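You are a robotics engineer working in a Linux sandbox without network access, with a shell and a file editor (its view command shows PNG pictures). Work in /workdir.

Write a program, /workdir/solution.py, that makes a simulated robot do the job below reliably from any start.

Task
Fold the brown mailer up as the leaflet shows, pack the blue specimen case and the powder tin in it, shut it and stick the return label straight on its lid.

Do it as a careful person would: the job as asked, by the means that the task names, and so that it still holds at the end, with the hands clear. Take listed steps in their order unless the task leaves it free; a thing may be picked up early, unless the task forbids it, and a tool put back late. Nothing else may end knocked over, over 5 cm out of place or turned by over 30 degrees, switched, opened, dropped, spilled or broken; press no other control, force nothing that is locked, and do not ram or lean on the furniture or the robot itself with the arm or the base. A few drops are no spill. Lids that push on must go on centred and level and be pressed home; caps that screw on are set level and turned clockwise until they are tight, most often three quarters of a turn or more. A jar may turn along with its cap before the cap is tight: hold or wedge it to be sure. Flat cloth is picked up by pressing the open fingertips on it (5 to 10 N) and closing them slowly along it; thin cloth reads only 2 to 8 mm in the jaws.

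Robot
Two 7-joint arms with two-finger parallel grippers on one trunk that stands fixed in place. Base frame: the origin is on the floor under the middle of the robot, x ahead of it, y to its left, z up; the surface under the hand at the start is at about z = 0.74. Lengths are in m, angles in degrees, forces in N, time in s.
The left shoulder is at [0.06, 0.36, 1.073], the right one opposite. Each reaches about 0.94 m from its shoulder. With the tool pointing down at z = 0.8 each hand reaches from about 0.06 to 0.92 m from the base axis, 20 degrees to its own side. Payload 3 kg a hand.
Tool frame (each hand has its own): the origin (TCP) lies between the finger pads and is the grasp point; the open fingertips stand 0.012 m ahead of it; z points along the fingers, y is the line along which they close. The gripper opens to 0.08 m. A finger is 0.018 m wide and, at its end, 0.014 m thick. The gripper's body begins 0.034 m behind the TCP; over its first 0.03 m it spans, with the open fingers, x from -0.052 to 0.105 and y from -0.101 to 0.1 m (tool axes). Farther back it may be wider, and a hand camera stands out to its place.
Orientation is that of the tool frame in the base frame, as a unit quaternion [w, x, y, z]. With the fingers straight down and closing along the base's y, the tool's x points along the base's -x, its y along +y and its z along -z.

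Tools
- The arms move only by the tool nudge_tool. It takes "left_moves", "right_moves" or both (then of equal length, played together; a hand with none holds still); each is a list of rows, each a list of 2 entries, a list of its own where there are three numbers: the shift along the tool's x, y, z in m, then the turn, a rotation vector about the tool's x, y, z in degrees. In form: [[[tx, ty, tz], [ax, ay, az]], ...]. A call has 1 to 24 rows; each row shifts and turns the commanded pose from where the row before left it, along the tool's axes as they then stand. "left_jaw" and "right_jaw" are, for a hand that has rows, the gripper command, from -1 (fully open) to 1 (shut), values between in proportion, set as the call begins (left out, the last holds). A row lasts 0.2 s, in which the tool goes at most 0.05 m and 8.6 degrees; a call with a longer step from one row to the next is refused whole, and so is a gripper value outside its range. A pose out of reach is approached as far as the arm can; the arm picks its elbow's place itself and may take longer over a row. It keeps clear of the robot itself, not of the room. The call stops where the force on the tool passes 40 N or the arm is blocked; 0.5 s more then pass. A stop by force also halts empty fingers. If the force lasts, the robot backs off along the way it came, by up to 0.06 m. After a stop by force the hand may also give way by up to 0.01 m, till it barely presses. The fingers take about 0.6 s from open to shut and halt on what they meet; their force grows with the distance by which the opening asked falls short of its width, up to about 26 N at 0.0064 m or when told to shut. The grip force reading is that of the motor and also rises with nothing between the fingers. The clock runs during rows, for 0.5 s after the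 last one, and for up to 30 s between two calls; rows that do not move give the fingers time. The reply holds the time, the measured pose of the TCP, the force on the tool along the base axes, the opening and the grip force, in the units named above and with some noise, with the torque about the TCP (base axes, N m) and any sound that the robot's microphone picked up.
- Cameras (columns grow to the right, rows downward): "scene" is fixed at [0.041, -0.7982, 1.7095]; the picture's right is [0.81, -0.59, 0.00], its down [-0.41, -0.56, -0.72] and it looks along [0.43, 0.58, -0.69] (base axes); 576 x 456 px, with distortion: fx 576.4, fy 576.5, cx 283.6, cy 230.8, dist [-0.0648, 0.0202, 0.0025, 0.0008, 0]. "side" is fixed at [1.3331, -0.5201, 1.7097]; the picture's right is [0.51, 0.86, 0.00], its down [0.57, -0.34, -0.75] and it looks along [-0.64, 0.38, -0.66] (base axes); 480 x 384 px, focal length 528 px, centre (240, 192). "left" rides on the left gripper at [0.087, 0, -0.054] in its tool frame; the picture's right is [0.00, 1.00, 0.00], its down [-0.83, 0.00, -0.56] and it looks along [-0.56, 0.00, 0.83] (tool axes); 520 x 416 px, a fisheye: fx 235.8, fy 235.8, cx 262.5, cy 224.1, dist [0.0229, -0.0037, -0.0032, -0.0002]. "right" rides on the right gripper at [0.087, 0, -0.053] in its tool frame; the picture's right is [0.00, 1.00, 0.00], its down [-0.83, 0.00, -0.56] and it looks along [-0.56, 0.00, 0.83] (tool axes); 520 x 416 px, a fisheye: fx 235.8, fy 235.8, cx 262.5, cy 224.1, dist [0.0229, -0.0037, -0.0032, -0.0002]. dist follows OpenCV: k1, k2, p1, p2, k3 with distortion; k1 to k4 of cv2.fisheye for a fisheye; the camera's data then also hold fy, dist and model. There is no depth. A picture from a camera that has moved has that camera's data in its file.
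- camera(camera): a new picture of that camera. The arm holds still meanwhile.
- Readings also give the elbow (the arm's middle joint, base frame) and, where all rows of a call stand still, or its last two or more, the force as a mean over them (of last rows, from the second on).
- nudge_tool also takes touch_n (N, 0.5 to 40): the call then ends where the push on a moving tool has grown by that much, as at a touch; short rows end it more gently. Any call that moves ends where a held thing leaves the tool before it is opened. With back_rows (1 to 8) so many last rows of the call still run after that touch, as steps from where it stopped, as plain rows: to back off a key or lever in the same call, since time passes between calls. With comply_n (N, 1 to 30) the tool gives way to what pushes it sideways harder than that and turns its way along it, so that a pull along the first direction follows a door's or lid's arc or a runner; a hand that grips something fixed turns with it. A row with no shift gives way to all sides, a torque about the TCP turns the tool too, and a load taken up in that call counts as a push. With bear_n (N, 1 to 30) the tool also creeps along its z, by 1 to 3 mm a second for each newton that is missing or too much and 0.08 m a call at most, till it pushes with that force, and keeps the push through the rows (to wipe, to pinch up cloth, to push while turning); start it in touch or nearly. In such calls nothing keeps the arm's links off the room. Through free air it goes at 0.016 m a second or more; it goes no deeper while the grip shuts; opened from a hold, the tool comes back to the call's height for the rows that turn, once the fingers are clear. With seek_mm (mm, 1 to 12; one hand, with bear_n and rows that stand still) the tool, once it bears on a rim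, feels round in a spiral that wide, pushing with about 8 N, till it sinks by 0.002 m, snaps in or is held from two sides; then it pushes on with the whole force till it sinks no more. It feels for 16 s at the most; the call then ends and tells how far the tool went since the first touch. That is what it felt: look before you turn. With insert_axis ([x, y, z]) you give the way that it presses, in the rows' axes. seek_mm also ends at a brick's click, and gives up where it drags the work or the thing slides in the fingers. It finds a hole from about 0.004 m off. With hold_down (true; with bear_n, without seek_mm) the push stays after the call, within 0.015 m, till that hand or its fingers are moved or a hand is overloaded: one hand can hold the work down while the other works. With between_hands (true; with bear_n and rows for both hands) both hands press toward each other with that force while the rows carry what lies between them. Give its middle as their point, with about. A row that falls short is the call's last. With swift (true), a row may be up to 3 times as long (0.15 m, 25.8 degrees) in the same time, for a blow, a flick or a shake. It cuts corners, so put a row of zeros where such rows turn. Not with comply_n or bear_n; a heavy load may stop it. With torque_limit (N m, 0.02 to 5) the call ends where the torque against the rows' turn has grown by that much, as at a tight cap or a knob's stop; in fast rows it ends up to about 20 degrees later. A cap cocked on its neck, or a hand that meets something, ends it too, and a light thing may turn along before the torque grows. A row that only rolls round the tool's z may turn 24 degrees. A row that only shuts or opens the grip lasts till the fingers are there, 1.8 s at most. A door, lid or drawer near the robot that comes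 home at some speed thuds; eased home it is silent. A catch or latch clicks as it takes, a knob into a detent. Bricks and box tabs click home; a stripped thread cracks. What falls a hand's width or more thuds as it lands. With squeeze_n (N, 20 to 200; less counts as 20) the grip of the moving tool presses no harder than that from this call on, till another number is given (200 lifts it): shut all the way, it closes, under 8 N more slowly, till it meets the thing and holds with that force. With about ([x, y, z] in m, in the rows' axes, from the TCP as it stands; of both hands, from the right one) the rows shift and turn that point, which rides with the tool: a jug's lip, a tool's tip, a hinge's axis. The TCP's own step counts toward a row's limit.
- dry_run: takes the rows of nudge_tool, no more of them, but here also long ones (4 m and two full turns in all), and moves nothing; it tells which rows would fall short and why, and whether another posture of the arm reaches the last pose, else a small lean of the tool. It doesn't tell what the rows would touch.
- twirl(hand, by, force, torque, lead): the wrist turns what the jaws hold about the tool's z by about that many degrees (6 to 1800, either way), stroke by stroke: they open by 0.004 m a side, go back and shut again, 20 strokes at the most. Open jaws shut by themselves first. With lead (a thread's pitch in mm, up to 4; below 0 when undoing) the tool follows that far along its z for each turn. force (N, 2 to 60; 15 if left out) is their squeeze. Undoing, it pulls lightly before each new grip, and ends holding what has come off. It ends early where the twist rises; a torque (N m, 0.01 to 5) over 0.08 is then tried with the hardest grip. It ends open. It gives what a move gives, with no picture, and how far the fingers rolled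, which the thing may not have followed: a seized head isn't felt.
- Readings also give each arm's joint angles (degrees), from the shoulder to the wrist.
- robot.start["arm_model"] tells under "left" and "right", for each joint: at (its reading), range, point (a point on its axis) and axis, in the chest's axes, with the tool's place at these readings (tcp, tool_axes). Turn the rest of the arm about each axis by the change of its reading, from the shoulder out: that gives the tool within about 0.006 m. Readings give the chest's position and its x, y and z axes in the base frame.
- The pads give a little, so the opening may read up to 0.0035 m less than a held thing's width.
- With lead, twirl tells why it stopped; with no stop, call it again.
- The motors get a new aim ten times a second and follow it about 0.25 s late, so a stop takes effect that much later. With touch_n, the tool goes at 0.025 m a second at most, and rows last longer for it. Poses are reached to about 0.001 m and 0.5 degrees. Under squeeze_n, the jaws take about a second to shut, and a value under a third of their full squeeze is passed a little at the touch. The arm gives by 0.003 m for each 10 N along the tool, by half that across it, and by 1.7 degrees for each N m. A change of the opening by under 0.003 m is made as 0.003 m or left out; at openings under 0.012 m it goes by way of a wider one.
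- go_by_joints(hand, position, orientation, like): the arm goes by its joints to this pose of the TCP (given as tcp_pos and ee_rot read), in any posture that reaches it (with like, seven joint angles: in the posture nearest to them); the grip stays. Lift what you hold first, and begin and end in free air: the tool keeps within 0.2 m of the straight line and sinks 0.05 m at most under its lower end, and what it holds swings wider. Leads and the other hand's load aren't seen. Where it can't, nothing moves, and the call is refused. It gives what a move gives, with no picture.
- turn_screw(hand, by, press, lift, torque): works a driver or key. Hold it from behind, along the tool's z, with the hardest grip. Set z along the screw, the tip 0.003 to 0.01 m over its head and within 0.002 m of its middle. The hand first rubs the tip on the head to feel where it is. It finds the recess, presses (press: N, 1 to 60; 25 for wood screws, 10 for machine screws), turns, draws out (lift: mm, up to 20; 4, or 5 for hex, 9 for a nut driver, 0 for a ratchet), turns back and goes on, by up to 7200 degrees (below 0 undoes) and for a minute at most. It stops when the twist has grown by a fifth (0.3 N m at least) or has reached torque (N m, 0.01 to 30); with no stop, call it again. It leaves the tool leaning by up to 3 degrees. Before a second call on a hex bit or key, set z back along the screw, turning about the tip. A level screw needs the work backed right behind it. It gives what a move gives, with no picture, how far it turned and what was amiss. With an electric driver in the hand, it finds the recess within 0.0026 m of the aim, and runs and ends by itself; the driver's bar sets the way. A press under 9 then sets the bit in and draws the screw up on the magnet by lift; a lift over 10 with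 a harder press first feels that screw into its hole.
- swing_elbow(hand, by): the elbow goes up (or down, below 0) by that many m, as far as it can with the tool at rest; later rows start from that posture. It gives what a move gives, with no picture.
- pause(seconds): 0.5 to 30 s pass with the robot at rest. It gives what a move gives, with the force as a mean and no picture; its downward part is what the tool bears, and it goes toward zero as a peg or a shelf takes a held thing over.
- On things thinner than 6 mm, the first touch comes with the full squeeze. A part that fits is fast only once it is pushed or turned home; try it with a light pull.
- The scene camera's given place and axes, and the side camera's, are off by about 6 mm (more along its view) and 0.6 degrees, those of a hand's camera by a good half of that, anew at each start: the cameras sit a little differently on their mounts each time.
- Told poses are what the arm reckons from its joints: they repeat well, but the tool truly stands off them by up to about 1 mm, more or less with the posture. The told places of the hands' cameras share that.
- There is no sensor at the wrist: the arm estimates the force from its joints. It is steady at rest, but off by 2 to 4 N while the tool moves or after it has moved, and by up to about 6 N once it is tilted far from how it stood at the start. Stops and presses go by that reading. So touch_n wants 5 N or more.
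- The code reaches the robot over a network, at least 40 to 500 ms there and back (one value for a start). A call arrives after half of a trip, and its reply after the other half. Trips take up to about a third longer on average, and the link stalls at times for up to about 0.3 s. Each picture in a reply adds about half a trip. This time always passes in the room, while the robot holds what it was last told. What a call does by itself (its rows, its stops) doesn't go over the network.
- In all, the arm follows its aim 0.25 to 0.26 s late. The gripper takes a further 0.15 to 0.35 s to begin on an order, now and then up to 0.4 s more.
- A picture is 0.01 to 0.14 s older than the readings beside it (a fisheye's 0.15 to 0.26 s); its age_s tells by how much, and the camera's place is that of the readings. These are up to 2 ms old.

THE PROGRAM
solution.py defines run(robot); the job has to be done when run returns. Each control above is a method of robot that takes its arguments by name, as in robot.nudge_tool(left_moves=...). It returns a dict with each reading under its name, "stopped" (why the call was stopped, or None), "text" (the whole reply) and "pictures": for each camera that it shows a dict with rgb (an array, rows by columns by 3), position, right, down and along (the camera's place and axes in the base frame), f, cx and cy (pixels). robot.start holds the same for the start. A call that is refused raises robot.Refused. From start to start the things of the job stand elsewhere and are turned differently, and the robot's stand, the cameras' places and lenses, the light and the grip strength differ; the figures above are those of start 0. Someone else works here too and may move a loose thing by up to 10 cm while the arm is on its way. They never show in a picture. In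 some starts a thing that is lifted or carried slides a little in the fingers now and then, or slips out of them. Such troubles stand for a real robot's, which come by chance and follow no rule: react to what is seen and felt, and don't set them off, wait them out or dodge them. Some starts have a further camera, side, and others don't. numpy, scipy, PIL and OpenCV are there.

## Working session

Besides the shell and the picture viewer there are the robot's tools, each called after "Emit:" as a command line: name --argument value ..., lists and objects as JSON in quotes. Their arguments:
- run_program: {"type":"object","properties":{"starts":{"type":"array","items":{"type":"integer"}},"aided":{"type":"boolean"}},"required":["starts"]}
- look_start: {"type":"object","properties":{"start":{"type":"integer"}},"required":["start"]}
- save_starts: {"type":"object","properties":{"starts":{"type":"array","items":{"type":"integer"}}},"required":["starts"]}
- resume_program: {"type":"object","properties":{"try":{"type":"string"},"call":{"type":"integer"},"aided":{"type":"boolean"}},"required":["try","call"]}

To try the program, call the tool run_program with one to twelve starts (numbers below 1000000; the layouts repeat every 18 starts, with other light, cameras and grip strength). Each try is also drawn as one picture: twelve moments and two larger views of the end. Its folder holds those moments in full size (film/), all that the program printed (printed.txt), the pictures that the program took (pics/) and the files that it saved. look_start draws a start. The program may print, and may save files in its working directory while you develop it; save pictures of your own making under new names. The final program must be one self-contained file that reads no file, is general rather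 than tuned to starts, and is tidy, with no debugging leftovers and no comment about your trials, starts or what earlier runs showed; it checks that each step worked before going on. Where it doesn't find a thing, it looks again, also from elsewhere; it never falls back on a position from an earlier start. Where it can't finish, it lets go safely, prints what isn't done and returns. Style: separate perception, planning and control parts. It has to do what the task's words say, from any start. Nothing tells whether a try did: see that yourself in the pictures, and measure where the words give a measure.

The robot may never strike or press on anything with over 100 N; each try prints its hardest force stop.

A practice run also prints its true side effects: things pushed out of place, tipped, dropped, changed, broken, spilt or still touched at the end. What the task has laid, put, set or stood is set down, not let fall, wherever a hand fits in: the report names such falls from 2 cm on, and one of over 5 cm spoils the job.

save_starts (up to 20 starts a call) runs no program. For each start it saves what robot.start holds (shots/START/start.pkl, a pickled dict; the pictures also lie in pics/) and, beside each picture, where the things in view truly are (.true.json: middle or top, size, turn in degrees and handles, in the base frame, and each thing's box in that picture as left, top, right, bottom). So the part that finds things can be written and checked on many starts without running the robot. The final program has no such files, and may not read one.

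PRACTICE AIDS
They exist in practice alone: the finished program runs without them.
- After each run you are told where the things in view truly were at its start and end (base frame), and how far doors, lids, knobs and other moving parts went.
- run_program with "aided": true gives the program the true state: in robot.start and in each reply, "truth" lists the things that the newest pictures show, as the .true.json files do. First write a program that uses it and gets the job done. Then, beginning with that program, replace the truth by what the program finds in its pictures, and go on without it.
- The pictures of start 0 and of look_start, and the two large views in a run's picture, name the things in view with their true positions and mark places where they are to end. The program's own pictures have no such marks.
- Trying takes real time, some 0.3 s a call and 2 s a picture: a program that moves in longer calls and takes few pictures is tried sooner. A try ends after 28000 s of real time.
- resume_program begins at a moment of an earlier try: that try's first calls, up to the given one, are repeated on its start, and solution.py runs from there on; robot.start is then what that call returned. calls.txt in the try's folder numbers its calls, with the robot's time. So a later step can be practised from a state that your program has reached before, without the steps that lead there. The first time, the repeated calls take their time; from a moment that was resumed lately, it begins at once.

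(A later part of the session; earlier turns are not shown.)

```bash
cd /workdir && ls && ls dev && wc -l dev/*.py && nproc
```

```text
b.sh
dev
dev_old5
lt.sh
pics
runs
shots
solution.py
st
start0
v
aid.py
c1.py
c2.py
ctl0.py
e1.py
e2.py
e3.py
e4.py
e5.py
e6.py
e7.py
e8.py
exp.py
geo.py
k1.py
k2.py
kin.py
lt.py
mont.py
p_ctl.py
p_geo.py
p_job.py
p_see.py
pv.py
sim.py
t1.py
t2.py
t3.py
t4.py
x0.py
   58 dev/aid.py
   10 dev/c1.py
   27 dev/c2.py
   47 dev/ctl0.py
   23 dev/e1.py
   44 dev/e2.py
   15 dev/e3.py
   35 dev/e4.py
   23 dev/e5.py
   27 dev/e6.py
   20 dev/e7.py
    9 dev/e8.py
    1 dev/exp.py
   49 dev/geo.py
   19 dev/k1.py
    9 dev/k2.py
   28 dev/kin.py
   19 dev/lt.py
    8 dev/mont.py
  147 dev/p_ctl.py
  130 dev/p_geo.py
  400 dev/p_job.py
  233 dev/p_see.py
   19 dev/pv.py
  225 dev/sim.py
   16 dev/t1.py
    9 dev/t2.py
   12 dev/t3.py
    8 dev/t4.py
   23 dev/x0.py
 1693 total
2
```

```bash
cd /workdir && cat dev/p_geo.py dev/p_ctl.py
```

```text
"""Folds the mailer, packs the case and the tin in it, shuts it and sticks the label on its lid."""
import math
import re

import cv2
import numpy as np
from scipy import ndimage
from scipy.spatial.transform import Rotation

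# Geometry. Places on the table are in mm, angles in degrees.

TABLE = 0.74
LEFT, RIGHT = 1, -1
SIDES = {LEFT: 'left', RIGHT: 'right'}
TIP = 12.2
STILL = [[[0, 0, 0], [0, 0, 0]]]
DOWN = np.array([[-1., 0, 0], [0, 1, 0], [0, 0, -1]])


class Trouble(Exception):
    """A step did not work."""


def sin(degrees):
    return math.sin(math.radians(degrees))


def cos(degrees):
    return math.cos(math.radians(degrees))


def turn(axis, degrees):
    c, s = cos(degrees), sin(degrees)
    return np.array({'x': [[1, 0, 0], [0, c, -s], [0, s, c]],
                     'y': [[c, 0, s], [0, 1, 0], [-s, 0, c]],
                     'z': [[c, -s, 0], [s, c, 0], [0, 0, 1]]}[axis])


def sweep(first, last, step=8.0):
    return np.linspace(first, last, int(abs(last - first) / step) + 2)


def attitude(lean_u=0.0, lean_v=0.0, yaw=0.0):
    """Tool axes with the wrist leaning toward +u and +v; at yaw 0 the camera is on the -u side."""
    return turn('y', lean_u) @ turn('x', -lean_v) @ turn('z', yaw) @ DOWN


class Frame:
    """A frame over the table: u ahead, v to the left, z up; `slope` tips u downward."""

    def __init__(self, x, y, yaw=0.0, z=0.0, slope=0.0):
        self.x, self.y, self.yaw = x, y, yaw
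        self.origin = np.array([x, y, z]) / 1000 + (0, 0, TABLE)
        self.axes = turn('z', yaw) @ turn('y', slope)

    def points(self, local):
        return self.origin + np.asarray(local) @ self.axes.T / 1000

    def point(self, u, v, z=0.0):
        return self.points((u, v, z))

    def local(self, point):
        return (np.asarray(point) - self.origin) @ self.axes * 1000

    def moved(self, u, v, yaw=0.0):
        x, y, _ = ROOM.local(self.point(u, v))
        return Frame(x, y, self.yaw + yaw)

    def pose(self, u, v, z, axes=DOWN, at=(0, 0, TIP)):
        """The tool pose that puts the tool's point `at` on (u, v, z)."""
        axes = self.axes @ axes
        return self.point(u, v, z) - axes @ np.array(at) / 1000, axes


ROOM = Frame(0, 0)

# The mailer's frame lies under the middle of its base, with u toward the lid of the flat blank.
HALF, WALL, SIDE, EAR_V, WING_V, LID = 51.5, 62.8, 88.3, 85.0, 76.8, 100.0
MID = 1.5


def rectangle(u0, u1, v0, v1):
    return [(u0, v0), (u1, v0), (u1, v1), (u0, v1)]


# name: (outline of the top, its height, the turns it may lie at)
THINGS = {'case': (rectangle(-38, 38, -24, 24), 18, range(-44, 136, 4)),
          'tin': ([(24 * cos(a), 24 * sin(a)) for a in range(0, 360, 15)], 18, [0]),
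          'label': (rectangle(-40, 40, -30, 30), 75.5, range(-60, 61, 4))}


def mailer_panels():
    """name: (parent, hinge axis, hinge place, sense of folding, outline in the flat blank)"""
    back, top = HALF + WALL, HALF + WALL + LID
    ear = np.array([(55.5, EAR_V), (113.5, EAR_V), (111.5, 108), (99, 132), (60, 132), (55.5, 128)])
    wing = np.array([(118, WING_V), (120, 88), (126, 100), (136, 112), (149, 123), (161, 131), (191, 131), (208, WING_V)])
    panels = {'base': (None, 'x', 0, 0, rectangle(-HALF, HALF, -SIDE, SIDE)),
              'front wall': ('base', 'y', -HALF, 1, rectangle(-back, -HALF, -EAR_V, EAR_V)),
              'back wall': ('base', 'y', HALF, -1, rectangle(HALF, back, -EAR_V, EAR_V)),
              'lid': ('back wall', 'y', back, -1, rectangle(back, top, -77.5, 77.5)),
              'flap': ('lid', 'y', top, -1, [(top, -71), (255, -71), (268, -58), (268, 58), (255, 71), (top, 71)])}
    for side, name in SIDES.items():
        inner = np.array([(-49, 158.1), (49, 158.1), (46.5, 219.3), (-46.5, 219.3)])
        for part, parent, hinge, outline in (
                ('front ear', 'front wall', EAR_V, ear * (-1, 1)),
                ('back ear', 'back wall', EAR_V, ear),
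                ('wing', 'lid', WING_V, wing),
                ('outer wall', 'base', SIDE, rectangle(-53, 53, SIDE, 151.4)),
                ('wall top', f'{name} outer wall', 151.4, rectangle(-49, 49, 151.4, 158.1)),
                ('inner wall', f'{name} wall top', 158.1, inner)):
            panels[f'{name} {part}'] = (parent, 'x', side * hinge, side, np.array(outline) * (1, side))
    return panels


PANELS = mailer_panels()
SLABS = {name: np.array([(u, v, z) for u, v in panel[4] for z in (0, 2 * MID)]) for name, panel in PANELS.items()}


def mailer_corners(state):
    """The corners of each panel in the base frame, for a state of x, y, yaw and fold angles."""
    box = Frame(state['x'], state['y'], state['yaw'])
    placed = {None: (box.axes / 1000, box.origin)}
    corners = []
    for name, (parent, axis, place, sense, _) in PANELS.items():
        axes, origin = placed[parent]
        hinge = np.array((0, place, MID) if axis == 'x' else (place, 0, MID))
        folded = axes @ turn(axis, sense * state.get(name, 0))
        placed[name] = folded, origin + (axes - folded) @ hinge
        corners.append(SLABS[name] @ folded.T + placed[name][1])
    return corners


# Control

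class Hand:
    def __init__(self, rig, side):
        self.rig, self.side = rig, side
        self.name = SIDES[side]
        self.mount = np.zeros(6)
        self.aim = None
        self.loaded = self.carrying = False

    def reading(self, key):
        return self.rig.last[f'{self.name}_{key}']

    @property
    def pose(self):
        w, x, y, z = self.reading('ee_rot')
        return np.array(self.reading('tcp_pos')), Rotation.from_quat([x, y, z, w]).as_matrix()

    @property
    def tip(self):
        place, axes = self.pose
        return place + axes[:, 2] * TIP / 1000

    @property
    def width(self):
        return self.reading('gripper_width') * 1000

    @property
    def force(self):
        return np.array(self.reading('ft_force'))

    @property
    def start(self):
        """Where the next rows begin: under load the commanded pose is not the measured one."""
        return self.aim if self.loaded and self.aim else self.pose

    def lean_and_yaw(self, axes):
        """Splits an attitude so that going between two never winds the wrist past its end."""
        lean = Rotation.align_vectors([-axes[:, 2]], [(0, 0, 1)])[0]
        flat = lean.inv().as_matrix() @ axes @ DOWN
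        yaw = math.atan2(flat[1, 0], flat[0, 0])
        if self.side == LEFT and yaw > 0.75 * math.pi:
            yaw -= 2 * math.pi
        return np.append(lean.as_rotvec(), yaw)

    def rows(self, way, speed):
        place, axes = self.start
        rows, legs = [], []
        for leg, (goal, goal_axes) in enumerate(way):
            first, last = self.lean_and_yaw(axes), self.lean_and_yaw(goal_axes)
            count = max(1, math.ceil(np.linalg.norm(goal - place) * 5000 / speed))
            while True:
                steps = np.linspace(first, last, count + 1)
                turns = (Rotation.from_rotvec(steps[:, :3]) * Rotation.from_rotvec(steps[:, 3:] * (0, 0, 1))
                         * Rotation.from_matrix(DOWN))
                spins = (turns[:-1].inv() * turns[1:]).as_rotvec(degrees=True)
                if np.linalg.norm(spins, axis=1).max() < 8.5:
                    break
                count += 1
            shifts = turns[:-1].inv().apply((goal - place) / count)
            rows += np.stack([shifts, spins], axis=1).tolist()
            legs += [leg] * count
            place, axes = goal, goal_axes
        return rows, legs

    def play(self, way, speed, options):
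        rows, legs = self.rows(way, speed)
        self.aim = None
        for first in range(0, len(rows), 24):
            stop = self.rig.call('nudge_tool', **{f'{self.name}_moves': rows[first:first + 24]}, **options)['stopped']
            if stop and 'touch_n' in options and 'as much as' in stop:
                return True
            if stop and 'left the tool' in stop and not self.carrying:
                row = first + int(re.search(r'row (\d+)', stop)[1]) - 1
                return self.play(way[legs[row]:], speed, options)
            if stop:
                raise Trouble(f'the {self.name} hand was {stop}')
        return False

    def move(self, *way, speed=230, opening=None, unload=False, **options):
        """Goes through the poses at up to `speed` mm/s; tells whether a touch ended the move."""
        if opening is not None:
            options[f'{self.name}_jaw'] = 1 - opening / 40
        if self.play(way, speed, options):
            return True
        self.loaded = self.loaded and not unload
        if not self.loaded and self.miss(way[-1]) > 6:
            self.play(way[-1:], min(speed, 80), {})
        if self.miss(way[-1]) > (15 if self.loaded else 6):
            raise Trouble(f'the {self.name} hand fell {self.miss(way[-1]):.0f} mm short')
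        self.aim = way[-1]
        return False

    def miss(self, goal):
        return np.linalg.norm(self.pose[0] - goal[0]) * 1000

    def shifted(self, shift):
        place, axes = self.start
        return place + np.array(shift) / 1000, axes

    def backed(self, distance):
        return self.shifted(-distance * self.start[1][:, 2])

    def raised(self, z):
        """The present pose with the TCP at least z mm over the table."""
        return self.shifted((0, 0, max(5, z - (self.start[0][2] - TABLE) * 1000)))

    def view(self):
        self.rig.wait(0.5)
        picture = self.rig.call('camera', camera=self.name)['pictures'][self.name]
        return View(picture, self.pose, self.side, self.mount)

    def jaws(self, opening, **options):
        self.rig.call('nudge_tool', **{f'{self.name}_moves': STILL * 3, f'{self.name}_jaw': 1 - opening / 40}, **options)

    def grip(self, **options):
        self.jaws(0, **options)
        self.loaded = True

    def bear(self, force, rows=10, **options):
        """Creeps on till it pushes with that force."""
        self.aim = None
        self.rig.call('nudge_tool', **{f'{self.name}_moves': STILL * rows}, bear_n=force, **options)

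    def press(self, force, reach=16):
        """Feels its way down and stays pressing with about that force."""
        if not self.move(self.shifted((0, 0, -reach)), speed=15, touch_n=6):
            raise Trouble(f'the {self.name} hand felt nothing under it')
        self.loaded = True
        self.move(self.shifted((0, 0, -max(force - 4, 0) / 3.4)), speed=20)


class Rig:
    def __init__(self, robot):
        self.robot = robot
        self.last = dict(robot.start)
        self.hand = {side: Hand(self, side) for side in (LEFT, RIGHT)}

    def call(self, tool, **arguments):
        reply = getattr(self.robot, tool)(**arguments)
        self.last.update(reply)
        return reply

    def wait(self, seconds):
        self.call('pause', seconds=seconds)
```

```bash
cd /workdir && cat dev/p_job.py
```

```text
def swung(box, pose, u, by):
    """A pose turned about the crease at u; above 0 it goes toward the lid."""
    spin = box.axes @ turn('y', by) @ box.axes.T
    hinge = box.point(u, 0, MID)
    return hinge + spin @ (pose[0] - hinge), spin @ pose[1]


def carried(pose, old, new, share=1.0):
    """A pose that rides with a frame for this share of the way from old to new."""
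    frame = Frame(*[a + share * (b - a) for a, b in ((old.x, new.x), (old.y, new.y), (old.yaw, new.yaw))])
    return frame.points(old.local(pose[0])), frame.axes @ old.axes.T @ pose[1]


def home(site, side, axes=None):
    return site.pose(-10, 245 * side, 210, attitude(0, 0, -90 * side) if axes is None else axes)


def choose_site(edge, case, tin, label):
    """The place at the table's edge that is midway between the feeder and the things to be packed."""
    y = (label.moved(-16, 60).y + min(case.y - 42, tin.y + 40)) / 2 + 5
    return edge.moved(50, y)


class Job:
    def __init__(self, robot):
        self.rig = Rig(robot)
        self.left, self.right = self.rig.hand[LEFT], self.rig.hand[RIGHT]
        self.state, self.things, self.site = {}, {}, None

    @property
    def box(self):
        return Frame(self.state['x'], self.state['y'], self.state['yaw'])

    def expect(self, box=None, **folds):
        self.state.update({name.replace('_', ' '): angle for name, angle in folds.items()})
        if box:
            self.state.update(x=box.x, y=box.y, yaw=box.yaw)

    def survey(self):
        start = self.rig.robot.start['pictures']
        views = [View(start[hand.name], hand.pose, hand.side, hand.mount) for hand in (self.left, self.right)]
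        guess = search_blank(views)
        middle = Frame(**guess).moved(50, 0, -guess['yaw'])
        self.left.move(home(middle.moved(-80, 70), LEFT, DOWN))
        for hand in (self.right, self.left):
            for yaw in (45, -135, -90):
                axes = attitude(0, 0, yaw * hand.side)
                hand.move(middle.pose(0, 0, 235, axes, (-15, 0, TIP)))
                views.append(hand.view())
            hand.move(home(middle.moved(-80, 70 * hand.side), hand.side))
            views.append(hand.view())
        self.state, mounts, agreement = fit_mailer(views, guess, {'x': 20, 'y': 20, 'yaw': 5}, calibrate=True)
        for side, mount in mounts.items():
            self.rig.hand[side].mount[:] = mount
        self.seen('survey', views, guess, agreement)
        self.edge = find_table_edge(views)
        for name, side in (('case', LEFT), ('tin', LEFT), ('label', RIGHT)):
            self.things[name] = find_thing([view for view in views if view.side == side][::4], name,
                                           (self.edge.x + 210, middle.y + 350 * side), (170, 200))
        self.site = choose_site(self.edge, **self.things)
        self.mark('survey')

    def locate(self, side):
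        hand = self.rig.hand[side]
        stand = self.box.moved(0, 0, -self.box.yaw)
        hand.move(stand.pose(25, 110 * side, 240, attitude(0, 10 * side, -90 * side)), opening=80, unload=True)
        views = [hand.view()]
        spread = {**{name: 10 for name in PANELS if self.state.get(name)}, 'x': 15, 'y': 15, 'yaw': 6}
        guess = self.state
        self.state, _, agreement = fit_mailer(views, guess, spread)
        self.seen('locate', views, guess, agreement)
        return self.box

    def go_home(self, side, axes=None):
        self.rig.hand[side].move(home(self.site, side, axes), unload=True)

    def take_front_wall(self):
        """Slides the blank till its front wall overhangs the table, grips that and sets the blank square."""
        left, right, site = self.left, self.right, self.site
        right.move(home(site.moved(0, -50), RIGHT))
        for _ in range(6):
            box = self.locate(LEFT)
            u, v, _ = site.local(box.point(-88, -55))
            if abs(u + 91) < 10 and abs(v + 55) < 25 and abs(box.yaw - site.yaw) < 10:
                break
            axes = attitude(0, 0, -60)
            left.move(box.pose(50, 0, 60, axes))
            left.move(box.pose(50, 0, 12, axes), speed=100)
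            left.press(12)
            way = [carried(left.start, box, site.moved(-3, 0), share) for share in np.linspace(0, 1.15, 8)[1:]]
            left.move(*way, speed=60, bear_n=20)
            self.expect(site)
            left.move(left.raised(120), unload=True); self.mark('drag')
        axes = attitude(0, 0, -90)
        left.move(box.pose(150, 0, 60, axes))
        left.move(box.pose(150, 0, 12, axes), speed=100)
        left.press(12)
        axes = attitude(-55, 0, 90)
        at = lambda u, z: box.pose(-HALF - 45 * cos(35) + u, -55, MID + 45 * sin(35) + z, axes, (0, 0, 0))
        right.move(box.pose(-150, -55, 110, attitude(0, 0, 90)), at(-40, 30), opening=80)
        right.move(at(-30, -10), at(0, -5), at(0, 0), speed=100)
        right.grip(); self.mark('grip')
        left.move(left.raised(120), unload=True)
        right.move(*[carried(right.start, box, site, share) for share in np.linspace(0, 1, 4)[1:]], speed=100)
        self.expect(site, front_wall=35); self.mark('placed')

    def back_wall(self):
        left, right = self.left, self.right
        box = self.locate(LEFT)
        hold = attitude(20, 0, -179)
        left.move(box.pose(178, 82, 80, hold), opening=60)
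        left.move(box.pose(178, 82, 12, hold, (9, 0, TIP)), speed=100)
        left.press(20); self.mark('hold')
        held = right.start

        def way(first, last):
            return [swung(box, swung(box, (held[0] + box.axes[:, 0] * 0.005 * min(1, a / 60), held[1]), -HALF, min(0, 60 - a)),
                          HALF, a) for a in sweep(first, last, 6)]
        right.move(*way(0, 130), speed=100)
        right.move(*way(130, 142), speed=25); self.rig.wait(2); self.mark('143')
        right.move(*way(142, 80), speed=100); self.mark('80')
        left.move(left.backed(50), box.pose(150, 240, 170, attitude(0, 0, -135)), home(box.moved(40, 40), LEFT), unload=True)
        right.move(*way(80, 0), speed=100); self.mark('0')
        self.expect(back_wall=70, lid=1)

    def front_wall(self):
        left, right = self.left, self.right
        box = self.locate(LEFT)
        hold = attitude(0, 0, -90)
        left.move(box.pose(0, 190, 200, hold), box.pose(0, 190, 50, hold), opening=60)
        left.move(box.pose(0, 190, 11, hold), speed=100)
        left.press(25); self.mark('hold')
        held = right.start
        right.move(*[swung(box, held, -HALF, a) for a in sweep(0, 53)], speed=100); self.mark('88')
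        right.jaws(80)
        right.move(right.shifted((-20, 0, 70)), box.pose(-125, -35, 90), box.pose(-125, -35, 24), unload=True)
        right.jaws(0); self.mark('behind')
        way = [box.pose(-HALF - 48 * cos(a) - 2 * sin(a), -35, MID + 48 * sin(a) - 2 * cos(a), DOWN, (-9, 0, TIP)) for a in sweep(35, 141, 6)]
        right.move(*way[:-4], speed=100)
        right.move(*way[-4:], speed=20); self.rig.wait(2); self.mark('143')
        right.move(*way[-6:5:-2], box.pose(-100, -35, 45), box.pose(-110, -35, 120), speed=120)
        right.move(home(box, RIGHT))
        left.move(left.raised(120), home(box, LEFT), unload=True)
        self.expect(front_wall=77); self.mark('free')

    def hold_front(self, side, lean=35, v=60, z=53, tilt=0):
        box = self.locate(side)
        hand = self.rig.hand[side]
        axes = attitude(-tilt, lean * side, -90 * side)
        grip = box.pose(-HALF - z * sin(tilt), v * side, z, axes, (0, 0, 0))
        above = grip[0] + box.axes @ (-.010, 0, .045), axes
        hand.move(box.pose(-70, 120 * side, 225, axes), (above[0] + (0, 0, .05), axes), above, opening=50)
        hand.move(grip, speed=100)
        hand.grip()
        hand.move(hand.shifted((0, 0, -3)), speed=20); self.mark('holding')
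        self.expect(front_wall=90)

    def ears(self, side):
        box = self.box
        hand = self.rig.hand[side]
        axes = attitude(0, 45 * side, 90 * side)

        def at(end, fold, z, radius=38, gap=0):
            off = 1.5 + gap
            u = end * (HALF + (4 if end > 0 else 2) - radius * sin(fold) + off * cos(fold))
            v = side * (EAR_V + radius * cos(fold) + off * sin(fold))
            edge = 40 + 12 * (np.clip((fold - 70) / 40, 0, 1) if end > 0 else np.clip((110 - fold) / 40, 0, 1))
            return box.pose(u, v, z, axes, (9, -side * edge, TIP))
        hand.move(home(box, side, axes), box.pose(-120, 190 * side, 130, axes), at(-1, 0, 50, 38, 25), opening=80, unload=True)
        way = lambda first, last: [at(-1, a, 35 + max(0, a - 90) * .3) for a in sweep(first, last, 10)]
        hand.move(at(-1, 0, 35, 38, 10), *way(0, 150), speed=100); self.rig.wait(2); self.mark('150')
        hand.move(*way(150, 90), box.pose(-30, 170 * side, 50, axes), at(1, 0, 21, 70, 20), at(1, 0, 21, 38, 20), speed=150)
        hand.move(*[at(1, a, 21) for a in sweep(0, 110, 10)], speed=100); self.mark('110')
        hand.move(at(1, 90, 21), hand.shifted((0, 60 * side, 10)), hand.shifted((-20, 100 * side, 70)), speed=150); self.mark('ears')

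    def tuck(self, side, top=155, wall=65, lean=25):
        box = self.box
        hand = self.rig.hand[side]

        def at(fold, z=26, gap=0):
            off = 1.5 + gap
            return box.pose(wall - 38 * sin(fold) + off * cos(fold), side * (EAR_V + 38 * cos(fold) + off * sin(fold)), z,
                            attitude(-lean, 0, 0), (9 * np.clip((90 - fold) / 25, -1, 1), -side * 56, TIP))
        hand.move(at(60, 100, 20), at(60, 60, 20), opening=80); self.mark('by')
        hand.move(at(60, gap=20), *[at(a) for a in sweep(60, top, 10)], speed=100); self.rig.wait(2); self.mark('top')
        hand.move(*[at(a) for a in sweep(top, 90, 15)], at(85, gap=15), at(85, 100, 25), speed=150); self.mark('tucked')
        hand.move(box.pose(0, 230 * side, 170, attitude(-lean, 0, 0)), home(box, side))
        self.expect(**{f'{SIDES[side]} front ear': 86, f'{SIDES[side]} back ear': 88})

    def let_go(self, side):
        hand = self.rig.hand[side]
        hand.jaws(40)
        hand.move(hand.raised(120), hand.shifted((-20, 160 * side, 90)), home(self.box, side), unload=True)
        self.expect(front_wall=80)

    def lift_side(self, side, lean):
        box = self.box
        hand, holder = self.rig.hand[side], self.rig.hand[-side]
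        axes = attitude(0, 45 * side, 90 * side)
        at = lambda v, z: box.pose(-36, v * side, z, axes, (9, -side * 47, TIP))
        held = holder.start
        hand.move(home(box, side, axes), at(236, 110), at(236, 60), opening=80)
        holder.move(*[swung(box, held, HALF, a) for a in (6, 12, 18, 24)], speed=100)
        hand.move(at(236, 18), at(202, 18), at(196, 45), speed=120); self.mark('under')
        holder.move(*[swung(box, held, HALF, a) for a in (18, 12, 6, 0)], swung(box, held, -HALF, -lean), speed=80)
        arc = lambda radius, first, last: [at(SIDE + radius * cos(a) + 1.5 * sin(a), radius * sin(a)) for a in sweep(first, last, 10)]
        hand.move(*arc(112, 25, 50), *arc(106, 55, 68), speed=100); self.mark('68')
        hand.move(*arc(85, 66, 66), *arc(52, 64, 64), speed=100); self.mark('low')
        hand.move(*arc(52, 66, 89), speed=70); self.rig.wait(1.5); self.mark('up')
        hand.move(at(140, 40), at(200, 70), at(220, 130), home(box, side, axes), speed=150); self.mark('back')
        self.expect(**{f'{SIDES[side]} outer wall': 48, f'{SIDES[side]} wall top': 5, f'{SIDES[side]} inner wall': 5})

    def brace(self, roll=0.5):
        hand = self.left
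        box = self.locate(LEFT)
        axes = attitude(roll, 88, 90)
        at = lambda u, v, z: box.pose(u, v, z, axes, (-9.2, 0, TIP))
        lean = 90 - self.state['back wall']
        corner = lambda lean: np.array([HALF + 60 * sin(lean) - 23 * cos(lean), 0, MID + 60 * cos(lean) + 23 * sin(lean)])
        u = corner(lean)[0] - 31
        hand.move(home(box, LEFT), home(box, LEFT, axes), at(0, 190, 110), at(u, 130, 71), at(u, 80, 71), opening=45); self.mark('near')
        hand.move(at(u, 80, 58), speed=15, touch_n=6); self.mark('touch')
        hand.loaded = True
        down = (hand.pose[1].T @ (0, 0, -1)).tolist()
        way = [hand.shifted(box.axes @ (corner(a) - corner(lean))) for a in np.linspace(lean, 0, 15)]
        self.rig.call('nudge_tool', left_moves=STILL * 3 + hand.rows(way, 100)[0] + STILL * 3, bear_n=14, insert_axis=down); self.mark('drag')
        self.rig.call('nudge_tool', left_moves=STILL * 9, bear_n=22, insert_axis=down); self.mark('press')

    def roll_side(self, side):
        box = self.box
        hand = self.rig.hand[side]
        at = lambda v, z, lean, opening: box.pose(-12, v * side, z, attitude(0, lean * side), (0, side * opening / 2, TIP))
        hand.move(home(box, side, attitude(0, 45 * side)), at(255, 110, 45, 55), at(250, 45, 45, 55), opening=55)
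        hand.move(at(130, 48, 45, 55), speed=100); self.mark('half')
        hand.move(at(90, 48, 45, 55), speed=60); self.mark('over')
        before = 55
        for v, z, lean, opening in ((90.5, 42, 30, 55), (90.5, 34, 15, 42), (90.5, 28, 6, 28), (90.5, 24, 0, 22)):
            hand.move(at(v, z, lean, opening), opening=before, speed=40)
            before = opening
        self.mark('22')
        for _ in range(5):
            hand.move(at(90, 27, 0, 10), opening=0, speed=6); self.mark('pinch')
            if hand.width < 9.9:
                hand.bear(30); self.mark('bear')
                hand.jaws(20)
                hand.bear(30); self.mark('palm')
                if box.local(hand.tip)[2] < 21:
                    break
            hand.jaws(30)
            hand.move(at(90, 24, 0, 10), speed=40); self.mark('again')
        else:
            raise Trouble(f'the {hand.name} wall did not lock')
        hand.move(hand.raised(130), box.pose(-15, 220 * side, 160), home(box, side), unload=True); self.mark('rolled')
        self.expect(back_wall=90, **{f'{hand.name} {part}': 90 for part in ('outer wall', 'wall top', 'inner wall')})

    def unbrace(self):
        hand = self.left
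        hand.aim = None
        hand.move(hand.shifted((0, 0, 14)), hand.shifted((0, 70, 25)), hand.shifted((0, 110, 70)), unload=True, speed=120); self.mark('unbraced')
        hand.move(home(self.box, LEFT, attitude(0, 88, 90)), home(self.box, LEFT))
        self.expect(front_wall=88)

    def find(self, name, side):
        hand = self.rig.hand[side]
        thing = self.things[name]
        hand.move(Frame(thing.x, thing.y).pose(0, 0, 130 + THINGS[name][1], DOWN, (-15, 0, TIP)), opening=80)
        views = [hand.view()]
        self.things[name] = find_thing(views, name, (thing.x, thing.y), (120, 120))
        self.seen(name, views, None, 0)
        return self.things[name]

    def pack(self, name, v):
        hand = self.left
        box = self.locate(LEFT)
        hand.move(home(box, LEFT))
        item = self.find(name, LEFT)
        off = 9 if name == 'case' else 0
        hand.move(item.pose(-off, 0, 100), item.pose(-off, 0, 32))
        hand.move(item.pose(-off, 0, 9), speed=25, touch_n=8)
        hand.grip(); self.mark('picked')
        hand.move(item.pose(-off, 0, 35), box.pose(-20, 240, 40), box.pose(-20, 215, 85), box.pose(-15, v, 85), box.pose(-7, v, 60), unload=True, speed=150)
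        hand.move(box.pose(-7, v, 22), speed=50); self.mark('in')
        hand.jaws(hand.width + 5)
        hand.move(box.pose(-7, v, 100), box.pose(-25, v, 130), box.pose(-25, 230, 160), home(box, LEFT), speed=150); self.mark('packed')

    def hold_side(self, side):
        """Presses the box to the table by the top of a side wall."""
        hand = self.rig.hand[side]
        box = self.box
        axes = attitude(0, 86 * side, 90 * side)
        at = lambda v, z: box.pose(-7, v * side, z, axes, (-9, 0, TIP))
        hand.move(home(box, side), home(box, side, axes), at(200, 130), at(130, 80), at(83, 76), opening=50, unload=True)
        hand.press(16); self.mark('pressing')

    def wing(self, side):
        hand = self.rig.hand[side]
        box = self.box
        axes = attitude(0, 72 * side, 90 * side)

        def at(fold, radius=42, gap=0):
            off = 1.5 + gap
            edge = 39 - 14 * np.clip((fold - 75) / 30, 0, 1)
            return box.pose(HALF - radius * sin(fold) + off * cos(fold), side * (76.8 + radius * cos(fold) + off * sin(fold)), 120,
                            axes, (0, side * edge, TIP))
        hand.move(home(box, side, axes), box.pose(100, 170 * side, 150, axes), opening=50, unload=True)
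        hand.move(at(0, gap=15), *[at(a) for a in sweep(0, 140, 10)], speed=100); self.mark('140')
        hand.move(box.pose(HALF - 1.5, side * 46, 120, axes), speed=50)
        hand.grip(); self.rig.wait(2); self.mark('pinched')
        self.expect(**{f'{hand.name} wing': 100})

    def leave(self, side):
        hand = self.rig.hand[side]
        if hand.width < 20:
            hand.move(hand.shifted((-26, 0, 0)), opening=80, speed=45)
        else:
            hand.move(hand.shifted((0, 0, 12)), speed=100)
        hand.move(hand.shifted((0, 50 * side, 5)), hand.shifted((0, 110 * side, 50)), home(self.box, side, attitude(0, 72 * side, 90 * side)), unload=True); self.mark('left')

    def flap(self, top=130):
        hand = self.left
        box = self.box

        def at(fold, radius=38, gap=0):
            off = 1.5 + gap
            return box.pose(HALF - radius * sin(fold) + off * cos(fold), 76, 164.3 + radius * cos(fold) + off * sin(fold),
                            DOWN, (9 * np.clip((90 - fold) / 15, -1, 1), 0, TIP))
        hand.move(home(box, LEFT, DOWN), box.pose(40, 170, 250), at(0, 85, 15), opening=80, unload=True)
        hand.move(at(0, 38, 12), *[at(a) for a in sweep(0, top, 10)], speed=100); self.rig.wait(2); self.mark('flap')
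        hand.move(*[at(a, gap=4) for a in sweep(top, 70, 15)], box.pose(0, 76, 240), box.pose(40, 190, 240), speed=150); self.mark('flap')
        self.expect(flap=71)

    def shut(self, opening=44):
        hand = self.right
        box = self.box

        def at(lid, flap, lean, lift=0):
            """The pose in which one fingertip lies on the lid and the other on the flap, at these angles."""
            along = lambda a: np.array([-sin(a), cos(a)])
            across = np.array([-cos(lean), sin(lean)])
            corner = np.array([HALF, 64.3]) + 100 * along(lid)
            on_lid, on_flap = corner + 1.5 * along(lid - 90), corner + 1.5 * along(lid + flap - 90)
            a, b = np.linalg.solve(np.column_stack([along(lid), along(lid + flap)]), opening * across + on_lid - on_flap)
            u, z = on_lid - a * along(lid) + opening / 2 * across + lift * along(-lean)
            return box.pose(u, -10, z, attitude(lean, 0, 90))
        keys = np.array([(0, 62, 40), (20, 72, 24), (35, 92, 6), (45, 112, -8), (58, 116, -16), (68, 112, -20)])
        way = lambda a, b: [at(*key) for key in np.linspace(a, b, 4)[1:]]
        hand.move(home(box, RIGHT), box.pose(40, -150, 245, attitude(20, 0, 90)), at(*keys[0], 70), at(*keys[0], 25), opening=opening, unload=True)
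        for a, b in zip(keys, keys[1:]):
            hand.move(*way(a, b), speed=50); self.mark('%d/%d' % tuple(b[:2]))
        top = lambda lid, lean: box.pose(HALF - 62 * sin(lid) + 1.5 * cos(lid), -10, 64.3 + 62 * cos(lid) + 1.5 * sin(lid), attitude(lean, 0, 90), (0, -opening / 2, TIP))
        hand.move(top(72, -5), top(80, 0), top(86, 0), speed=40); self.mark('86')
        hand.move(top(90, 0), speed=10)
        hand.bear(12); self.mark('90')
        hand.move(hand.raised(150), home(box, RIGHT), unload=True); self.mark('shut')
        self.expect(lid=91, flap=88)

    def take_label(self):
        hand = self.right
        feeder = self.things['label']
        bearing = math.degrees(math.atan2(feeder.y + 360, feeder.x - 60))
        self.label_axes = axes = attitude(-55, 0, 90) @ turn('y', np.clip(feeder.yaw - bearing + 24, 0, 42))
        label = self.find('label', RIGHT)
        at = lambda u, z: label.pose(u, 0, z, axes, (-9, 0, TIP))
        hand.move(self.box.pose(-10, -120, 190, attitude(0, 0, 90)), self.box.pose(-20, -90, 170, axes), at(-80, 130), at(-55, 85), opening=36)
        hand.move(at(-21, 78), speed=60)
        hand.jaws(0); self.mark('grip')
        hand.move(at(-10, 100), at(8, 135), speed=25)
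        hand.move(at(0, 160), speed=50); self.mark('peeled')

    def stick_label(self):
        left, right = self.left, self.right
        box = self.locate(LEFT)
        at = lambda u, z: box.pose(u, 0, z, self.label_axes, (-9, 0, TIP))
        axes = attitude(35, 0, -179)
        left.move(box.pose(120, 120, 200, attitude(20, 0, -150)), box.pose(110, 0, 130, axes))
        right.move(at(3.7, 160), at(3.7, 130), speed=120)
        self.seen('held', [left.view()], None, 0)
        right.move(*[at(41.5 - 63 * cos(a), 65 + 63 * sin(a)) for a in sweep(53, 14)], speed=30); self.mark('laid')
        self.seen('laid', [left.view()], None, 0)
        left.move(box.pose(50, 0, 100, axes), box.pose(24, 0, 76, axes, (9, 0, TIP)), opening=14, speed=100)
        left.press(10); self.mark('pressed')
        right.jaws(12)
        right.move(right.shifted((-15, 0, 3)), right.shifted((-45, 0, 13)), speed=30); self.mark('back')
        left.move(left.shifted((0, 0, 20)), box.pose(110, 60, 150, axes), home(box, LEFT), unload=True)
        right.move(box.pose(-70, 0, 130, self.label_axes), box.pose(-20, 0, 130, attitude(0, 0, 90)))

    def rub_label(self):
        hand, box = self.right, self.box
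        axes = attitude(0, 0, 90)
        hand.move(box.pose(0, 0, 75, axes), opening=0)
        for u in (0, 14, 27, -13, -26):
            for v in (0, -22, -11, 11, 22):
                hand.move(box.pose(u, v, 69, axes), speed=100, unload=True)
                hand.press(9)
                hand.move(hand.shifted((0, 0, 6)), speed=100, unload=True)
        hand.move(hand.raised(150), home(box, RIGHT)); self.mark('rubbed')
        self.locate(RIGHT)
        hand.move(home(box, RIGHT))
```

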